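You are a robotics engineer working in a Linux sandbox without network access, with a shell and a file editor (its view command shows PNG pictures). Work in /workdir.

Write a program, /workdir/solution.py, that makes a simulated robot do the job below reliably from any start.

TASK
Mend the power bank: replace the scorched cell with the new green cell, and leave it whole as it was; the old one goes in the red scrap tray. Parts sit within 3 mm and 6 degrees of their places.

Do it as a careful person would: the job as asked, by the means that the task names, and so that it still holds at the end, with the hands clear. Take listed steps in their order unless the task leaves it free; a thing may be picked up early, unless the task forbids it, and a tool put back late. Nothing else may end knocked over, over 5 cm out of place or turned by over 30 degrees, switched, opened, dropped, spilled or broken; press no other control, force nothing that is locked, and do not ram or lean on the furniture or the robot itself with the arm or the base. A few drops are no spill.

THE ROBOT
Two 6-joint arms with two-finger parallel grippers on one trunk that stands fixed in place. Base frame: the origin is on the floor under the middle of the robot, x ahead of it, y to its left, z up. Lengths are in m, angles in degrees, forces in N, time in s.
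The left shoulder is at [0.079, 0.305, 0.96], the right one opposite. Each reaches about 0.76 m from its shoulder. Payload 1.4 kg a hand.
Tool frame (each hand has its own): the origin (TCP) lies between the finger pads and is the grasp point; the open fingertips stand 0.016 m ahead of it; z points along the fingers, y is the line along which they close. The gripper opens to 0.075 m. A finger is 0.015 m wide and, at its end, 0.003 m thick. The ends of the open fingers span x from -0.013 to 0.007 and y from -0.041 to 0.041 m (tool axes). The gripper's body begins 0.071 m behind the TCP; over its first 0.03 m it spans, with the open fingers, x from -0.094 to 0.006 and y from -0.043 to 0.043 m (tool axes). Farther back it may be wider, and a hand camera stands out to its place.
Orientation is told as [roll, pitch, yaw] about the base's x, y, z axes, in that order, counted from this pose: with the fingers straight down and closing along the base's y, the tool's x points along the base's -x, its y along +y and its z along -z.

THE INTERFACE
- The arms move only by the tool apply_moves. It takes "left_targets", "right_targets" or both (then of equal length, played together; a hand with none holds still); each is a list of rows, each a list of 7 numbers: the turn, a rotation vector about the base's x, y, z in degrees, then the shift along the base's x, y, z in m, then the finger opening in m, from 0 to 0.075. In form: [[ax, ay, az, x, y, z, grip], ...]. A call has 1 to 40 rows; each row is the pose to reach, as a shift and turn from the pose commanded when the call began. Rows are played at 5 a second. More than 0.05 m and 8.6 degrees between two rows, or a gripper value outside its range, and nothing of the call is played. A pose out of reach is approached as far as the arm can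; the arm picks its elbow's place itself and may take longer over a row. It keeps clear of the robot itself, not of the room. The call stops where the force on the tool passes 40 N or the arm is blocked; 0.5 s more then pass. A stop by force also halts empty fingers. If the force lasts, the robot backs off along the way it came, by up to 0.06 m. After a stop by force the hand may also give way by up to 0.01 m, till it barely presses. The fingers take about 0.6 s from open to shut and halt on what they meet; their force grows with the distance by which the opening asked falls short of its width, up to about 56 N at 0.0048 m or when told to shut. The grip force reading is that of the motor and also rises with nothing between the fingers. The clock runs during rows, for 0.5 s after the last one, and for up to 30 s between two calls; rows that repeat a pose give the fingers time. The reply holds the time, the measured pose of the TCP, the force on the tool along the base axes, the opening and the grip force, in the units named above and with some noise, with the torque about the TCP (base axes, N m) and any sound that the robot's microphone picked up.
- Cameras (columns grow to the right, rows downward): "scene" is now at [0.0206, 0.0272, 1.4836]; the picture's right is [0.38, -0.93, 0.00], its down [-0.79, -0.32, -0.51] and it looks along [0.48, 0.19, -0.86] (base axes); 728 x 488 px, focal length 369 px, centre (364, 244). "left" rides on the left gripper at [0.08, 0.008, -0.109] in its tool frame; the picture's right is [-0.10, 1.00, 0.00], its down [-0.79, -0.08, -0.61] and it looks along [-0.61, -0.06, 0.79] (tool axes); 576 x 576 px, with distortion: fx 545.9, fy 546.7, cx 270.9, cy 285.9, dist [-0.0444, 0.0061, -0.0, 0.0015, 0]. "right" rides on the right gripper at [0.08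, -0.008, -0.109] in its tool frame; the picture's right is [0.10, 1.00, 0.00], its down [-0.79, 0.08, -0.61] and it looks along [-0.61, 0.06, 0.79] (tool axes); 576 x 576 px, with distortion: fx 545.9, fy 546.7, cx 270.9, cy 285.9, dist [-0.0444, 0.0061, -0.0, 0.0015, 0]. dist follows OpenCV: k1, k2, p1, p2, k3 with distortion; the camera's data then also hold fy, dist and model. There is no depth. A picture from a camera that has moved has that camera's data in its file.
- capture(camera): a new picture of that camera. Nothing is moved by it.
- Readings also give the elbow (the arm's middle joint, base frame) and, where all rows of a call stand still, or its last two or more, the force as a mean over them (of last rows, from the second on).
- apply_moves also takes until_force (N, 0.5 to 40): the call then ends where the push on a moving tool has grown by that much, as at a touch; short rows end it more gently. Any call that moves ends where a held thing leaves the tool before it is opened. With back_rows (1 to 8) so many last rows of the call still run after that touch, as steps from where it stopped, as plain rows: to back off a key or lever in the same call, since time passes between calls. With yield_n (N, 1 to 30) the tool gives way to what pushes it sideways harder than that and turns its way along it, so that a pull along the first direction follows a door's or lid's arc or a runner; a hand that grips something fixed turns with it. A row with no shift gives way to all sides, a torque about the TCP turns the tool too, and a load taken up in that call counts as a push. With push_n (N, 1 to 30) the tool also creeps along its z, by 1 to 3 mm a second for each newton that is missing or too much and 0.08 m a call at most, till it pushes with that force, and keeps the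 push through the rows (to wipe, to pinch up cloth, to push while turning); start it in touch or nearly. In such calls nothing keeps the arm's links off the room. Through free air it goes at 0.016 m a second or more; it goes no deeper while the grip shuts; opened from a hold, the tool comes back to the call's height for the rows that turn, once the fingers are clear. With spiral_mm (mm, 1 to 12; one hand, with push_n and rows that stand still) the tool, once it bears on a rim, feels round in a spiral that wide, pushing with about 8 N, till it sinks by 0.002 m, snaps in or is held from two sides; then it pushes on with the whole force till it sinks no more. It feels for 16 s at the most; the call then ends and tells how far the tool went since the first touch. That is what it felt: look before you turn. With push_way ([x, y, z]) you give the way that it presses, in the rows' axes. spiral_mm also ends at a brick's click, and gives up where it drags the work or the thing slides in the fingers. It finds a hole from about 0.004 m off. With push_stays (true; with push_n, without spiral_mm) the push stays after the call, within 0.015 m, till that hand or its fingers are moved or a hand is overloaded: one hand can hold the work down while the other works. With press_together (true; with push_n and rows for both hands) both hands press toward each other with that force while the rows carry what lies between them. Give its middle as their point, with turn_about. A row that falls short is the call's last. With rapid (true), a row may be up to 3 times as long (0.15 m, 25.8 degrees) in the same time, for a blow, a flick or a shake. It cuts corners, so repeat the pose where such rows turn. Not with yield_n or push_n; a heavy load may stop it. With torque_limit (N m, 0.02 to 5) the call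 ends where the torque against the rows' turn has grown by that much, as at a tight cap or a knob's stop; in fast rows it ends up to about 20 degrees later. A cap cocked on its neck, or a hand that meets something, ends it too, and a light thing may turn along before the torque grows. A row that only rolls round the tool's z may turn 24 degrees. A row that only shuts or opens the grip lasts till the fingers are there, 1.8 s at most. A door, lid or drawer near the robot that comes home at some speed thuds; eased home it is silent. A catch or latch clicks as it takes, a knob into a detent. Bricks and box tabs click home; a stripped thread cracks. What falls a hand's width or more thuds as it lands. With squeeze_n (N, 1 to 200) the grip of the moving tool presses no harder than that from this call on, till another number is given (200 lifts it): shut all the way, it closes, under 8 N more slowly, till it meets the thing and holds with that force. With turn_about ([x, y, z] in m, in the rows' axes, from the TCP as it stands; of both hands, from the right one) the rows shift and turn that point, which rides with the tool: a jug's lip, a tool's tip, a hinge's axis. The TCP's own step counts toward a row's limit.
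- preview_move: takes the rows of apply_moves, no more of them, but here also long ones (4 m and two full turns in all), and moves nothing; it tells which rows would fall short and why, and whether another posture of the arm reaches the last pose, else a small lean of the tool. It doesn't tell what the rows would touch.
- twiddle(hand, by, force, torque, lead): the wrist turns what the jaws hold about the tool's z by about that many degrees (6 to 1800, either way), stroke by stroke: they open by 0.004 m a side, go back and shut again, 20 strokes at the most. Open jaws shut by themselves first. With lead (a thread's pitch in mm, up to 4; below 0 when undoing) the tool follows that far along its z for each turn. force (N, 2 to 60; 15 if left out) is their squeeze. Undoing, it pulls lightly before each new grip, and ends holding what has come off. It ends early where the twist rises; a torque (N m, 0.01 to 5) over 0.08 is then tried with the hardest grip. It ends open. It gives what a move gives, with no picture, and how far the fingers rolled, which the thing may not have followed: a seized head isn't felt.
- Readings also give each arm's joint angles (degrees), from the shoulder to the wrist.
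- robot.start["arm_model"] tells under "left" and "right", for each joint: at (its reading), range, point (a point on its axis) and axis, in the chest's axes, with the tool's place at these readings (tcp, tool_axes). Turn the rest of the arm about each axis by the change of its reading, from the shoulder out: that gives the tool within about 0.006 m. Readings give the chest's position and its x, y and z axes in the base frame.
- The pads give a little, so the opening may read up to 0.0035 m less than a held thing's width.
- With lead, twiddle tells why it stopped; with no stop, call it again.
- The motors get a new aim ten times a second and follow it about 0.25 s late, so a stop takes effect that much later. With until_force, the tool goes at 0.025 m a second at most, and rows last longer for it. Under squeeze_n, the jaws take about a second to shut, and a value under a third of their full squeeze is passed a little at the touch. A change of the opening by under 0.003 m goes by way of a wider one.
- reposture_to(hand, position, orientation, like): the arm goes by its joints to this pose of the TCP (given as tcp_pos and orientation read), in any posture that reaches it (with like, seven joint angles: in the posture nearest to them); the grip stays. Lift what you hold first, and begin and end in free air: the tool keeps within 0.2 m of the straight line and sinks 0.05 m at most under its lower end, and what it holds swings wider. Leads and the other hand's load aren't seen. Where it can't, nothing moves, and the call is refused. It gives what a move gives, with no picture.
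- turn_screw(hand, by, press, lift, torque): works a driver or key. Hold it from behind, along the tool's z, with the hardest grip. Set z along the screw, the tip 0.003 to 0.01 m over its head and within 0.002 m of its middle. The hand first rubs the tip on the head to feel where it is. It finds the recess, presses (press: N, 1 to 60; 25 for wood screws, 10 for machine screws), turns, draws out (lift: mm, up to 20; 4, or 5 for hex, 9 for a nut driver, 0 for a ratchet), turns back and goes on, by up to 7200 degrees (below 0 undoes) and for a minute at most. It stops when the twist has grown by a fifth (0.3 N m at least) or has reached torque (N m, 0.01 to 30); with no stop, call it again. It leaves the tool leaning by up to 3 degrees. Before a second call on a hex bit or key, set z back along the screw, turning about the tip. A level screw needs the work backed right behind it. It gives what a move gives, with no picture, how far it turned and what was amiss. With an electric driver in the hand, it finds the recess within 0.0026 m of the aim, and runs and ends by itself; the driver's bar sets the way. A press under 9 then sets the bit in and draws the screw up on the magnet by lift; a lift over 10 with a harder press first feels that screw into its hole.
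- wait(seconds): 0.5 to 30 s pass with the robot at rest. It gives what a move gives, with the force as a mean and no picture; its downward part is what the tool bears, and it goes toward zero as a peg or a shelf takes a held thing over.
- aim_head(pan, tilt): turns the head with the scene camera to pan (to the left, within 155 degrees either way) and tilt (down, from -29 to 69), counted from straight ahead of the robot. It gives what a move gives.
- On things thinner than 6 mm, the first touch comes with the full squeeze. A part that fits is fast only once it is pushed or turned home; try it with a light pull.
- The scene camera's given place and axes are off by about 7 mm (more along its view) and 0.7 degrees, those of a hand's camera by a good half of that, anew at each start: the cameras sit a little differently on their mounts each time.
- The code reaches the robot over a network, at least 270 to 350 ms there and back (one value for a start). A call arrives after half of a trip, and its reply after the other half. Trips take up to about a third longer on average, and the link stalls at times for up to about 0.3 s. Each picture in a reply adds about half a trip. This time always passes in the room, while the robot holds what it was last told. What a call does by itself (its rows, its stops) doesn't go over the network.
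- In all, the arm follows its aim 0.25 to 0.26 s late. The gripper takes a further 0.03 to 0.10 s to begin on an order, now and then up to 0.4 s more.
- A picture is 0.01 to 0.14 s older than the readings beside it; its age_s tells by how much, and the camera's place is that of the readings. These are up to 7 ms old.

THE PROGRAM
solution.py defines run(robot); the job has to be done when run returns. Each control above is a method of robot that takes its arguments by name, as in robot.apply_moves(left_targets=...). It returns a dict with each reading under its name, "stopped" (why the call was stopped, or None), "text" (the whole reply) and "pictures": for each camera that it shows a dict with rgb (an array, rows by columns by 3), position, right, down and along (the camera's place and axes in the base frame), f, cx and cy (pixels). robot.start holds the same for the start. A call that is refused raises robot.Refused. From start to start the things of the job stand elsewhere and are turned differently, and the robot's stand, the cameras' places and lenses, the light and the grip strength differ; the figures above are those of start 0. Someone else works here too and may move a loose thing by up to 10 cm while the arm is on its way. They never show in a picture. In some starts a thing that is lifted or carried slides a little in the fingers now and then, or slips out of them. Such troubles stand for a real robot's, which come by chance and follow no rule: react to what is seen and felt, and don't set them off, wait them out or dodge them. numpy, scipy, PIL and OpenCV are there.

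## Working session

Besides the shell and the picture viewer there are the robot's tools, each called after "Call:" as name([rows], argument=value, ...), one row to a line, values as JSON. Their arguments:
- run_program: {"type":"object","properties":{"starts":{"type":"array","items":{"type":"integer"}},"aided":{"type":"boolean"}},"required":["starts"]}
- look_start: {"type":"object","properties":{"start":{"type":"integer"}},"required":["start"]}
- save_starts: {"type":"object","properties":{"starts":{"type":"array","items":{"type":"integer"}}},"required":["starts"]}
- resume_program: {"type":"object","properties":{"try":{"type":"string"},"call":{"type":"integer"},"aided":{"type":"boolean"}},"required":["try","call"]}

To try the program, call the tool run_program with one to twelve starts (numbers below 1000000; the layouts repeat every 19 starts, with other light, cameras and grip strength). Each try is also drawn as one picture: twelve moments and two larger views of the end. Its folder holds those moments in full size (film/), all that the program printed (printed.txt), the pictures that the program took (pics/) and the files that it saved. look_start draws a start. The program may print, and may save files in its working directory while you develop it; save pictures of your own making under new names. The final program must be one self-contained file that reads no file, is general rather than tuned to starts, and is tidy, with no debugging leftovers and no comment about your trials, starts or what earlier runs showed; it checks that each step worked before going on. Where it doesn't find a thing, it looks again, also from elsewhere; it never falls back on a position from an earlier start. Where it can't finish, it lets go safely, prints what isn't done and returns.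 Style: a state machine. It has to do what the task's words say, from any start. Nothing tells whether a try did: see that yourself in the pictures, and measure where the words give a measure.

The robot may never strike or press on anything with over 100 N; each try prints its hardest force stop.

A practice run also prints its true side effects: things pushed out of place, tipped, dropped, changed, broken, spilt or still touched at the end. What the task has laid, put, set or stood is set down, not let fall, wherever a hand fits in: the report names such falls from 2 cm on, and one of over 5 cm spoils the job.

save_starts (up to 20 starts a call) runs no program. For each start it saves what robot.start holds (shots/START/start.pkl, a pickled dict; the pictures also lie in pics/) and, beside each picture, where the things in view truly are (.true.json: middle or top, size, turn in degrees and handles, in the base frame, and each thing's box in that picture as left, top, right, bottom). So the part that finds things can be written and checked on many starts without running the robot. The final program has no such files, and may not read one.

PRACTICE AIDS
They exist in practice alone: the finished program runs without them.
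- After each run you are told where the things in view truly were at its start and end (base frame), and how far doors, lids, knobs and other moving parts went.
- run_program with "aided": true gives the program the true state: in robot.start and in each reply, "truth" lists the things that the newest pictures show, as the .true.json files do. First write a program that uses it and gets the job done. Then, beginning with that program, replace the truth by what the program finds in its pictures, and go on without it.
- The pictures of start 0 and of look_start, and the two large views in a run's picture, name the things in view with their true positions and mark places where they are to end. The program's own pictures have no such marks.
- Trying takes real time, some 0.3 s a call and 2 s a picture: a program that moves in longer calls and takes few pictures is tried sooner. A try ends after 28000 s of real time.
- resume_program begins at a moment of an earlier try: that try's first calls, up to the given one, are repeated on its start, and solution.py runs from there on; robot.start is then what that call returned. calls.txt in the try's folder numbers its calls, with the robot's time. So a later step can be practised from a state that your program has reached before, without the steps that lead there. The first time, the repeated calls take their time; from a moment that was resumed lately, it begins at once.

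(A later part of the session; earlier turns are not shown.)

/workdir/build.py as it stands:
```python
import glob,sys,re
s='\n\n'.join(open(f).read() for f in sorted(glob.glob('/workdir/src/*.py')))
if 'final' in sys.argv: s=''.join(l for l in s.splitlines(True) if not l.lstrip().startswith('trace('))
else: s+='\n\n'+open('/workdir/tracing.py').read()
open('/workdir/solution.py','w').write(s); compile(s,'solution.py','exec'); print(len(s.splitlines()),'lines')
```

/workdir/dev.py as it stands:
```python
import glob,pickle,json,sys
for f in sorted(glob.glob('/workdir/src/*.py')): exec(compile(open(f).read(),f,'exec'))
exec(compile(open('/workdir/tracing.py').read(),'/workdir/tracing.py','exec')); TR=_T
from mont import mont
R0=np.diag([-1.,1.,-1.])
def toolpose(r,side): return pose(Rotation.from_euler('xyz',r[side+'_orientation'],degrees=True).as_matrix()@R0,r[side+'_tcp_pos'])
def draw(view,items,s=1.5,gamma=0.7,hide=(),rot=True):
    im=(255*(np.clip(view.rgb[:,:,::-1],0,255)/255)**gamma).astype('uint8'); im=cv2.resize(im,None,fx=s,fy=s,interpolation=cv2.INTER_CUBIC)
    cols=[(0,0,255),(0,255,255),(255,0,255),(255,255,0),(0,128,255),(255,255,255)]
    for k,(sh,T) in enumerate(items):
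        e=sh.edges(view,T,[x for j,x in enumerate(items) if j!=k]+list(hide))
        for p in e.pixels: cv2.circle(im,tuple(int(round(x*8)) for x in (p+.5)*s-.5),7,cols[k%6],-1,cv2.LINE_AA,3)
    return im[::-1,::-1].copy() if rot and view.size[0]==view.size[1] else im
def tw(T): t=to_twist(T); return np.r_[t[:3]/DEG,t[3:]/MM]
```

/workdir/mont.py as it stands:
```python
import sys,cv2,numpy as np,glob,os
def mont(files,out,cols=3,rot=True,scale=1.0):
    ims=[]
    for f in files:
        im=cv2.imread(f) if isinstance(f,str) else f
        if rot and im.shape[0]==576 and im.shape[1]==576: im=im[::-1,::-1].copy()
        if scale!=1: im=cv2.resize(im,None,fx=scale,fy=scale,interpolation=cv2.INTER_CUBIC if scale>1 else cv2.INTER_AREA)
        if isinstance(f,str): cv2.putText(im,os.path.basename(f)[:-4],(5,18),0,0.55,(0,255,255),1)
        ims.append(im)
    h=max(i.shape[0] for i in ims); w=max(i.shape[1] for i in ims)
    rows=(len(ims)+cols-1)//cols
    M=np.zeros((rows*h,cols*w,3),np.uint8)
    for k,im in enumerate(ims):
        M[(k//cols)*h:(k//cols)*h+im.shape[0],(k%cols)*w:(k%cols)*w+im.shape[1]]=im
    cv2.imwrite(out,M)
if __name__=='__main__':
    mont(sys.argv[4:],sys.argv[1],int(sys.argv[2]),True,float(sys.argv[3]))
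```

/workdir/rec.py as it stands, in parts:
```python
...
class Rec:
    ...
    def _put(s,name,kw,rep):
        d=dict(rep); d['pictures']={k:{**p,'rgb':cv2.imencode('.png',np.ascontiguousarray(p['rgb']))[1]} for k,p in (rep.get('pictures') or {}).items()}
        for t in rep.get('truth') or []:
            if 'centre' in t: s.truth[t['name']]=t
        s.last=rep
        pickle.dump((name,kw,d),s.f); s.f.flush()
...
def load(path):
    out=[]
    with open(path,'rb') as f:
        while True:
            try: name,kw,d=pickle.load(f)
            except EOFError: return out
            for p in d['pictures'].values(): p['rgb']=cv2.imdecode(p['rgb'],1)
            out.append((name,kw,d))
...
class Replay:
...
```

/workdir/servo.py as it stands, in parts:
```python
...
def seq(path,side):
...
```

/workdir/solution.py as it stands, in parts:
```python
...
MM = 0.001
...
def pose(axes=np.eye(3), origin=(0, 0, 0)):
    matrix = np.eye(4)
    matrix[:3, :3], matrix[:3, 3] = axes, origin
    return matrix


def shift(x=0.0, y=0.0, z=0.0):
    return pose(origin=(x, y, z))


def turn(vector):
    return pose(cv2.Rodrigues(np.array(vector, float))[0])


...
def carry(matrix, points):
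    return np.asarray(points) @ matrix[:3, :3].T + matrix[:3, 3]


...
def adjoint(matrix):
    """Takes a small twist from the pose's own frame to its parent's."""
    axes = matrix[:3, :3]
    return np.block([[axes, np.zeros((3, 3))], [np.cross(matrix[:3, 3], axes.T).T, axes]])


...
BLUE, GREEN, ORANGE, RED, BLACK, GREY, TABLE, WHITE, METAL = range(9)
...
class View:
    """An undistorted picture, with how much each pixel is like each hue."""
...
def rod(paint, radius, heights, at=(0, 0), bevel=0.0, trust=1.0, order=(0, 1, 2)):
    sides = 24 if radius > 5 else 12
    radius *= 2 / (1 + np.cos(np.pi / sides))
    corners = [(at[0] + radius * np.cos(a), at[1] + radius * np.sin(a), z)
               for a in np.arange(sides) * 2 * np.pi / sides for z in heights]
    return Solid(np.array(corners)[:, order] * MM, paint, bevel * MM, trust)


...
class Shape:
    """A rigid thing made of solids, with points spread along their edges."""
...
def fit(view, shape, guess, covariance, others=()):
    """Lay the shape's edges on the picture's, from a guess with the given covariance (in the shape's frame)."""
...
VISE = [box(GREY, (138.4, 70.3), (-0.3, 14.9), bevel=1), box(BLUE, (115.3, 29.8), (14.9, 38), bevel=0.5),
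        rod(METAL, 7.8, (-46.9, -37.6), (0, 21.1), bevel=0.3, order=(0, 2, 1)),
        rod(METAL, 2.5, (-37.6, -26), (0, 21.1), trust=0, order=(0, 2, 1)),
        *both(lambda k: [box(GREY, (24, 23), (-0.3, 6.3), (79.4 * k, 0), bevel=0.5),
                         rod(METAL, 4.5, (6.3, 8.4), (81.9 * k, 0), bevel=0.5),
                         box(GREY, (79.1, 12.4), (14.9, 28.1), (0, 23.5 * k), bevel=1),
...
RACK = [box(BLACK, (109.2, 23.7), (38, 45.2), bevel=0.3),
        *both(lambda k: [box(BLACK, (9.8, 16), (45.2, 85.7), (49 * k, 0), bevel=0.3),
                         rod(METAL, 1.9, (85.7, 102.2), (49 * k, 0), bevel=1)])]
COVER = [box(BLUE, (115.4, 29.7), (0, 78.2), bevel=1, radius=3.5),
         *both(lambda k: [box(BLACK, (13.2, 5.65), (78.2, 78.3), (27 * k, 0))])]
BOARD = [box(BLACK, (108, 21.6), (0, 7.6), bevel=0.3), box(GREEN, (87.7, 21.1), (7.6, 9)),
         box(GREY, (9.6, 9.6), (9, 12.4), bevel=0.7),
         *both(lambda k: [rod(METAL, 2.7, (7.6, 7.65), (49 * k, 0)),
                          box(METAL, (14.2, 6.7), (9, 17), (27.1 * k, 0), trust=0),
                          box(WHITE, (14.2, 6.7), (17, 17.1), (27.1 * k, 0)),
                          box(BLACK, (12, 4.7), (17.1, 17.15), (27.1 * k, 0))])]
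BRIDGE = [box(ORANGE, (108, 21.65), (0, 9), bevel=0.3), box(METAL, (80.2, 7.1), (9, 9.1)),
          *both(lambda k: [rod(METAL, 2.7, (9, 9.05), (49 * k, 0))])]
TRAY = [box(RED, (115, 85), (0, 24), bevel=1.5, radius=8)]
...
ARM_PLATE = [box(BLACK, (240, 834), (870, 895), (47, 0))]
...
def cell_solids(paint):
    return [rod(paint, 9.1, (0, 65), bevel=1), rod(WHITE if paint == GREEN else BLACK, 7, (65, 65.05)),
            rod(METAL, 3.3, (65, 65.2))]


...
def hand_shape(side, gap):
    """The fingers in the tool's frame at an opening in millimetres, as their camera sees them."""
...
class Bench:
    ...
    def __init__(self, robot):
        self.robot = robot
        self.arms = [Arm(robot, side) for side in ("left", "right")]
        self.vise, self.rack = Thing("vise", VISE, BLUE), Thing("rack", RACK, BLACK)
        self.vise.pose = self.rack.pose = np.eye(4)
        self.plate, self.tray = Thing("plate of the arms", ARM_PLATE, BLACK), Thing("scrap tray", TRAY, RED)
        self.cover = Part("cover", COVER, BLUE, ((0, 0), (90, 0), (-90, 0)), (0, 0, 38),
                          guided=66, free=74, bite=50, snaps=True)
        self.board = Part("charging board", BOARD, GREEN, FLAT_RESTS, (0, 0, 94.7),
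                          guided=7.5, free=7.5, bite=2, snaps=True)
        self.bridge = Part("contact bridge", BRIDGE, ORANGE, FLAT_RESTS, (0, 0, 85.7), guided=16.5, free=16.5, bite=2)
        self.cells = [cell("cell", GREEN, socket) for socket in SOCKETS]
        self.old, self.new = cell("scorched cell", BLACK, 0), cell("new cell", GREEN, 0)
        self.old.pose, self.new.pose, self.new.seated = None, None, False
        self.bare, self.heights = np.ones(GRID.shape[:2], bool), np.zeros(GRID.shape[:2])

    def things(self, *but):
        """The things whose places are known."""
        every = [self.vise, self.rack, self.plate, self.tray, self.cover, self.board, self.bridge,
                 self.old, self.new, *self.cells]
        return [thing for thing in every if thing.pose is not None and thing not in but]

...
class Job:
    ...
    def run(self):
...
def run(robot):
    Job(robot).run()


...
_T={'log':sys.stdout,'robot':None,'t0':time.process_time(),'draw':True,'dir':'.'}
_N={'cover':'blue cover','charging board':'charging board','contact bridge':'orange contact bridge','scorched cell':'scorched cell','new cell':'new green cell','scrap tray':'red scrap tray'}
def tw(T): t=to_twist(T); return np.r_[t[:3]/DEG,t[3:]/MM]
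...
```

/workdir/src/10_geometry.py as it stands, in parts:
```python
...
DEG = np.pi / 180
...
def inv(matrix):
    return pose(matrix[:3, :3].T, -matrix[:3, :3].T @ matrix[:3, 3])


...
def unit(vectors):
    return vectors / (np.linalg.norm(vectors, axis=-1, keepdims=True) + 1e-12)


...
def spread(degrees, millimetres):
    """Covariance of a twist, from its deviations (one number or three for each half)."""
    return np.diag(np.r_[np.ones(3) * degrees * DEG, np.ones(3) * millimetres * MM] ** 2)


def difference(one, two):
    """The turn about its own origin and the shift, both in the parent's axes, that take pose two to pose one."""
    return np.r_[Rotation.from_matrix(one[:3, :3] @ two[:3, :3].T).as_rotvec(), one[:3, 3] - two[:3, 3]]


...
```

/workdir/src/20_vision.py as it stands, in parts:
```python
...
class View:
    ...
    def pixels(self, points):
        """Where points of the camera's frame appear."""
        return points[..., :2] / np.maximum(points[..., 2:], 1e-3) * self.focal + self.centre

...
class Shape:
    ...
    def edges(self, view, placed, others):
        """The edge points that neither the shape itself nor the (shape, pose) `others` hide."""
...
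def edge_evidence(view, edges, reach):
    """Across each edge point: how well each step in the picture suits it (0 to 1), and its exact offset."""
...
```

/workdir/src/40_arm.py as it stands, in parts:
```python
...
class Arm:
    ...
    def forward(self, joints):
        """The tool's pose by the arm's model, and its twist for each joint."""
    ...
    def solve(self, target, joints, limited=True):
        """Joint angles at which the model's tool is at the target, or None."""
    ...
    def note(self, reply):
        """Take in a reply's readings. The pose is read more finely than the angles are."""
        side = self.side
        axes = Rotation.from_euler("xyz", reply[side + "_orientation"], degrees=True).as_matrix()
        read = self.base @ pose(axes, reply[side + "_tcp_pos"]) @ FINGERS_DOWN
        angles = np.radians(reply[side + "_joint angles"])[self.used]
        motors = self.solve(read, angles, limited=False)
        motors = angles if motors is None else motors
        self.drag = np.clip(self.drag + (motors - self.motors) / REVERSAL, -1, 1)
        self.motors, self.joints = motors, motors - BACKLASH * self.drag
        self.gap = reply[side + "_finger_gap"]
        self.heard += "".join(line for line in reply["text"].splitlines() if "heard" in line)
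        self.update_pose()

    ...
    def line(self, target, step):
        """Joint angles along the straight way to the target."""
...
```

```bash
cd /workdir && export OMP_NUM_THREADS=1 OPENBLAS_NUM_THREADS=1; python - <<'E'
s=open('src/40_arm.py').read()
s=s.replace('''        """Take in a reply's readings. The pose is read more finely than the angles are."""''','''        """Take in a reply's readings; the tool's pose and the joint angles refine each other."""''')
s=s.replace('''        motors = self.solve(read, angles, limited=False)
        motors = angles if motors is None else motors
''','''        tool, twists = self.forward(angles)
        gain = twists.T @ np.linalg.inv(twists @ twists.T + spread(0.03, 0.05) / (0.03 * DEG) ** 2)
        motors = angles + gain @ difference(read, tool)
''')
open('src/40_arm.py','w').write(s)
E
cat > t.py <<'E'
from servo import *
import matplotlib; matplotlib.use('Agg')
E
python -c "import matplotlib" 2>&1; cat > t.py <<'E'
from servo import *
D=[]
for st,side in ((1,'right'),(3,'right'),(5,'right'),(7,'left'),(15,'right'),(17,'right'),(6,'left'),(10,'left'),(11,'left'),(18,'left')):
    p=f'runs/010_start{st}'; S=seq(p,side)
    state={}; cur=None
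    for l in open(p+'/log.txt'):
        w=l.split()
        if w[1]=='==': cur=w[2]
        if w[1]=='mv': state[int(w[0])]=cur
    for s in S: s['state']=state.get(s['n'])
    D.append(S)
pickle.dump(D,open('servo.pkl','wb'))
E
python t.py; cat > t2.py <<'E'
from dev import *
D=pickle.load(open('servo.pkl','rb'))
im=np.full((900,1500,3),255,'uint8')
for S in D:
    R=[(s['qs'][-1]-p['qs'][-1],s['q']-p['q'],s['qs'][-1]-s['q'],p['qs'][-1]-p['q']) for p,s in zip(S,S[1:]) if s['state'] in('approach','line_up')]
    dc,dq,e,e0=np.array(R).transpose(1,0,2)/DEG
    off=np.array([(np.median(e[dq[:,j]>.3,j])+np.median(e[dq[:,j]<-.3,j]))/2 for j in range(6)]); f=np.array([(np.median(e[dq[:,j]>.3,j])-np.median(e[dq[:,j]<-.3,j]))/2 for j in range(6)])
    print(len(R),'off',off,'f',f)
    for j in range(6):
        ox,oy=250+500*(j%3),225+450*(j//3)
        for k in range(-3,4): cv2.line(im,(ox+k*75,oy-200),(ox+k*75,oy+200),(200,200,200) if k else (0,0,0)); cv2.line(im,(ox-230,oy+k*75),(ox+230,oy+k*75),(200,200,200) if k else (0,0,0))
        for a,b in zip(dc[:,j]+e0[:,j]-off[j],e[:,j]-off[j]): cv2.circle(im,(int(ox+150*np.clip(a,-1.5,1.5)+np.clip(a,-20,20)),int(oy-300*b)),2,(200,0,0),-1)
cv2.imwrite('v/m.png',im)
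E
python t2.py
```

```text
Traceback (most recent call last):
  File "<string>", line 1, in <module>
    import matplotlib
ModuleNotFoundError: No module named 'matplotlib'
77 off [ 0.01  0.24 -0.29  0.06  0.02 -0.02] f [0.1  0.13 0.09 0.14 0.19 0.17]
79 off [-0.03 -0.02 -0.15 -0.04 -0.    0.01] f [0.1  0.43 0.17 0.13 0.14 0.19]
142 off [-0.04  0.05 -0.26  0.15 -0.09 -0.04] f [0.11 0.27 0.15 0.15 0.18 0.17]
64 off [ 0.01 -0.07  0.1  -0.18 -0.04 -0.03] f [0.11 0.25 0.15 0.09 0.2  0.2 ]
123 off [ 0.05  0.01 -0.11  0.02 -0.04  0.01] f [0.08 0.28 0.15 0.1  0.18 0.13]
95 off [-0.03 -0.   -0.21 -0.01 -0.05 -0.08] f [0.13 0.31 0.24 0.15 0.18 0.14]
52 off [ 0.   -0.05 -0.05 -0.05  0.06 -0.01] f [0.1  0.28 0.1  0.15 0.21 0.24]
21 off [-0.03  0.01 -0.03 -0.02  0.04 -0.02] f [0.12 0.35 0.16 0.11 0.23 0.22]
18 off [-0.04 -0.16  0.09 -0.05  0.07 -0.1 ] f [0.08 0.32 0.05 0.13 0.17 0.23]
23 off [ 0.02 -0.08 -0.08  0.03  0.05 -0.01] f [0.09 0.26 0.09 0.28 0.22 0.13]
```

View /workdir/v/m.png

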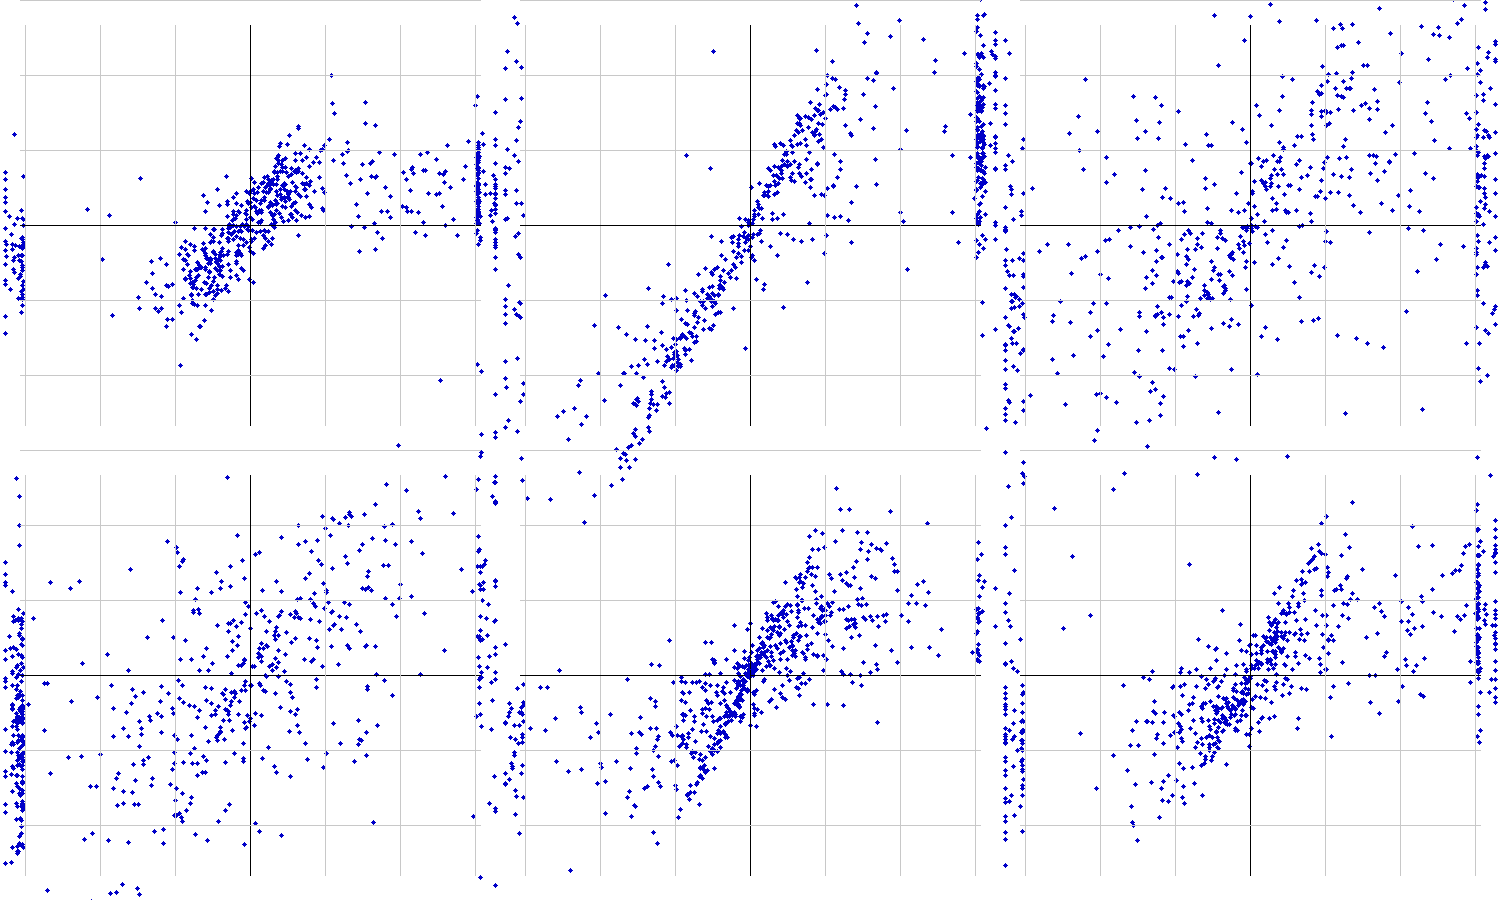

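```bash
cd /workdir && export OMP_NUM_THREADS=1 OPENBLAS_NUM_THREADS=1; cat > harvest.py <<'E'
# replay a run with its own solution.py and store what each fit saw
import sys,pickle,io,contextlib,os
from rec import *
for p in sys.argv[1:]:
    if os.path.exists(p+'/fits.pkl'): continue
    G={'__name__':'sol'}; import types; m=types.ModuleType('sol'); sys.modules['sol']=m; G=m.__dict__
    exec(compile(open(p+'/solution.py').read(),'sol','exec'),G); r=Replay(p+'/rec.pkl'); out=[]; st=[None]
    def trace(kind,*a):
        if kind=='state': st[0]=a[1].__name__
        if kind in('hold','measure'):
            b=a[0]; look=a[2]; th=a[1].load if kind=='hold' else a[1]; cam=r.log[r.n][1]['camera']; arm=[x for x in b.arms if x.side==cam]
            out.append(dict(n=r.n,kind=kind,state=st[0],name=th.name,cam=cam,camera=look.camera,guess=th.pose if kind=='hold' else a[3],things=[(t.name,t.pose) for t in b.things(th)],mount=arm[0].mount if arm else None,gap=arm[0].gap if arm else None))
    G['trace']=trace
    try:
        with contextlib.redirect_stdout(io.StringIO()): G['Job'](r).run()
    except End as e: print(p,e)
    pickle.dump(out,open(p+'/fits.pkl','wb'))
E
ls -ld runs/010_start1; (python harvest.py runs/010_start{1,3,5,6} & python harvest.py runs/010_start{7,15,17} runs/009_start0; wait)
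cat > fitsets.py <<'E'
from dev import *
from rec import *
SH={'vise':Shape(*VISE),'rack':Shape(*RACK),'plate of the arms':Shape(*ARM_PLATE),'scrap tray':Shape(*TRAY),'cover':Shape(*COVER),'charging board':Shape(*BOARD),'contact bridge':Shape(*BRIDGE),'cell':Shape(*cell_solids(GREEN)),'new cell':Shape(*cell_solids(GREEN)),'scorched cell':Shape(*cell_solids(BLACK))}
NM={'cover':'blue cover','charging board':'charging board','contact bridge':'orange contact bridge','scorched cell':'scorched cell','new cell':'new green cell','scrap tray':'red scrap tray'}
def cases(name,states,pat='runs/*/fits.pkl',per=2):
    for f in sorted(glob.glob(pat)):
        L=load(f.replace('fits','rec')); c=[t for t in L[0][2]['truth'] if t['name']=='blue cover'][0]
        Rz=turn(Z*c['yaw']*DEG); o=carry(inv(Rz),np.r_[c['centre'][:2],0]); B=Rz@shift(*np.round(o[:2],2),.73); cnt={}
        for d in pickle.load(open(f,'rb')):
            if d['name']!=name or d['state'] not in states or d['cam']=='scene': continue
            cnt[d['state']]=cnt.get(d['state'],0)+1
            if cnt[d['state']]>(per[d['state']] if isinstance(per,dict) else per): continue
            rep=L[d['n']][2]; t=[t for t in rep['truth'] if t['name']==NM[name] and 'centre' in t]
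            if not t: continue
            d['true']=carry(inv(B),t[0]['centre']); d['tilt']=t[0]['tilt']; d['view']=View(rep['pictures'][d['cam']]); d['run']=f[5:-9]
            d['others']=[(hand_shape(d['cam'],round(d['gap']*2000)/2),inv(d['mount']))]+[(SH[n],inv(d['camera'])@T) for n,T in d['things']]
            yield d
E
cat > t.py <<'E'
from fitsets import *
C=list(cases('new cell',('approach','lift','line_up'),per={'approach':2,'lift':1,'line_up':1}))
def test(label,solids,**k):
    sh=Shape(*solids,**k); R={}
    for d in C:
        g=pose(d['guess'][:3,:3] if d['kind']=='hold' else np.eye(3),d['true'])@shift(z=-.0325); A=adjoint(shift(z=.0325))
        f=fit(d['view'],sh,inv(d['camera'])@g,A@spread(.2,3)@A.T,d['others'])
        R.setdefault(d['state'],[]).append(((np.linalg.norm(carry(f.pose,.0325*Z))-np.linalg.norm(carry(inv(d['camera']),d['true'])))/MM,f.match))
    print(label,*[f"{s} {np.mean(v,0)} sd {np.std(v,0)[0]:.2f}" for s,v in R.items()])
test('now',cell_solids(GREEN))
test('body only',[rod(GREEN,9.1,(0,65),bevel=1)],creases=0)
for r,b in ((9.0,1),(9.0,.3),(8.9,1),(9,1.6)):
    test(f'r{r} b{b}',[rod(GREEN,r,(0,65),bevel=b)]+cell_solids(GREEN)[1:],creases=0)
E
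python t.py
```

```text
drwxr-xr-x 4 agent agent 4096 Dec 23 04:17 runs/010_start1
now approach [3.14 0.74] sd 1.21 lift [1.71 0.71] sd 0.77 line_up [2.12 0.74] sd 0.83
body only approach [3.66 0.73] sd 1.99 lift [2.01 0.77] sd 0.82 line_up [3.16 0.85] sd 1.80
r9.0 b1 approach [2.39 0.76] sd 1.20 lift [1.2  0.73] sd 0.74 line_up [1.59 0.76] sd 0.72
r9.0 b0.3 approach [3.33 0.74] sd 1.45 lift [2.37 0.7 ] sd 0.88 line_up [3.13 0.75] sd 0.66
r8.9 b1 approach [1.96 0.77] sd 1.28 lift [0.7  0.73] sd 0.77 line_up [1.18 0.77] sd 0.61
r9 b1.6 approach [1.88 0.77] sd 1.13 lift [0.55 0.73] sd 0.78 line_up [1.02 0.76] sd 0.80
```

```bash
cd /workdir && export OMP_NUM_THREADS=1 OPENBLAS_NUM_THREADS=1; cat > t.py <<'E'
from fitsets import *
C=list(cases('new cell',('approach','lift','line_up'),per={'approach':2,'lift':1,'line_up':1}))
sh=Shape(*cell_solids(GREEN),spacing=.0015); R={}; ims=[]
for k,d in enumerate(C):
    if d['state']=='approach': d['true'][2]=.0325
    g=pose(d['guess'][:3,:3] if d['kind']=='hold' else np.eye(3),d['true'])@shift(z=-.0325); A=adjoint(shift(z=.0325)); P=inv(d['camera'])@g
    ray=unit(inv(P)[:3,3]-.0325*Z); cov=spread(.1,3); cov[3:,3:]-=np.outer(ray,ray)*9e-6*.99999
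    f=fit(d['view'],sh,P,A@cov@A.T,d['others']); e=sh.edges(d['view'],f.pose,d['others']); ev,ex=edge_evidence(d['view'],e,4)
    b=(ev*np.exp(-.5*(ex/2.5)**2)).argmax(1); r=ex[np.arange(len(b)),b]; w=ev[np.arange(len(b)),b]; pts=sh.points[e.index]; sc=np.linalg.norm(e.slopes[:,3:],axis=1)*MM
    for p,o,rr,ww,s in zip(pts,sh.owner[e.index],r,w,sc):
        if ww<.1: continue
        c=unit(p[:2])@unit(ray[:2]); where='near' if c>.6 else 'far' if c<-.6 else 'side'
        R.setdefault((int(o),'bot' if p[2]<1e-4 else 'top' if p[2]>.0649 else 'low' if p[2]<.04 else 'up',where,d['kind']),[]).append(rr/s)
    if k%4 in (1,2) and len(ims)<10:
        im=draw(d['view'],[(sh,f.pose)],4,hide=d['others'],rot=False); c=(d['view'].pixels(carry(f.pose,.0365*Z))*4).astype(int)
        ims.append(im[max(c[1]-470,0):c[1]+470,c[0]-170:c[0]+170][::-1,::-1].copy())
for k in sorted(R): print(k,len(R[k]),np.percentile(R[k],[25,50,75]))
mont(ims[:5],'v/m.png',5)
E
python t.py
```

```text
(0, 'bot', 'near', 'hold') 233 [-0.37 -0.23 -0.07]
(0, 'bot', 'near', 'measure') 228 [-0.72 -0.49 -0.15]
(0, 'bot', 'side', 'hold') 123 [-0.56 -0.3  -0.15]
(0, 'bot', 'side', 'measure') 139 [-1.06 -0.78 -0.4 ]
(0, 'low', 'side', 'hold') 829 [-0.29 -0.14 -0.02]
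(0, 'low', 'side', 'measure') 832 [-0.62 -0.27 -0.09]
(0, 'top', 'far', 'hold') 83 [-0.67 -0.37 -0.24]
(0, 'top', 'far', 'measure') 87 [-1.07 -0.38 -0.23]
(0, 'top', 'near', 'hold') 227 [-0.29 -0.04  0.35]
(0, 'top', 'near', 'measure') 210 [-0.71  0.27  0.72]
(0, 'top', 'side', 'hold') 155 [-0.51 -0.25  0.26]
(0, 'top', 'side', 'measure') 280 [-0.45 -0.2   0.22]
(0, 'up', 'side', 'hold') 127 [-0.21 -0.14 -0.03]
(0, 'up', 'side', 'measure') 542 [-0.24 -0.1   0.03]
(1, 'top', 'far', 'hold') 112 [-0.06  0.12  0.47]
(1, 'top', 'far', 'measure') 112 [-0.13 -0.04  0.01]
(1, 'top', 'near', 'hold') 136 [0.02 0.18 0.45]
(1, 'top', 'near', 'measure') 167 [-0.03  0.03  0.09]
(1, 'top', 'side', 'hold') 213 [-0.14 -0.02  0.18]
(1, 'top', 'side', 'measure') 230 [-0.11 -0.03  0.03]
(2, 'top', 'far', 'hold') 64 [0.01 0.22 0.51]
(2, 'top', 'far', 'measure') 63 [0.24 0.44 0.53]
(2, 'top', 'near', 'hold') 86 [0.01 0.13 0.36]
(2, 'top', 'near', 'measure') 93 [-0.13  0.13  0.25]
(2, 'top', 'side', 'hold') 94 [0.16 0.35 0.46]
(2, 'top', 'side', 'measure') 94 [0.15 0.27 0.37]
```

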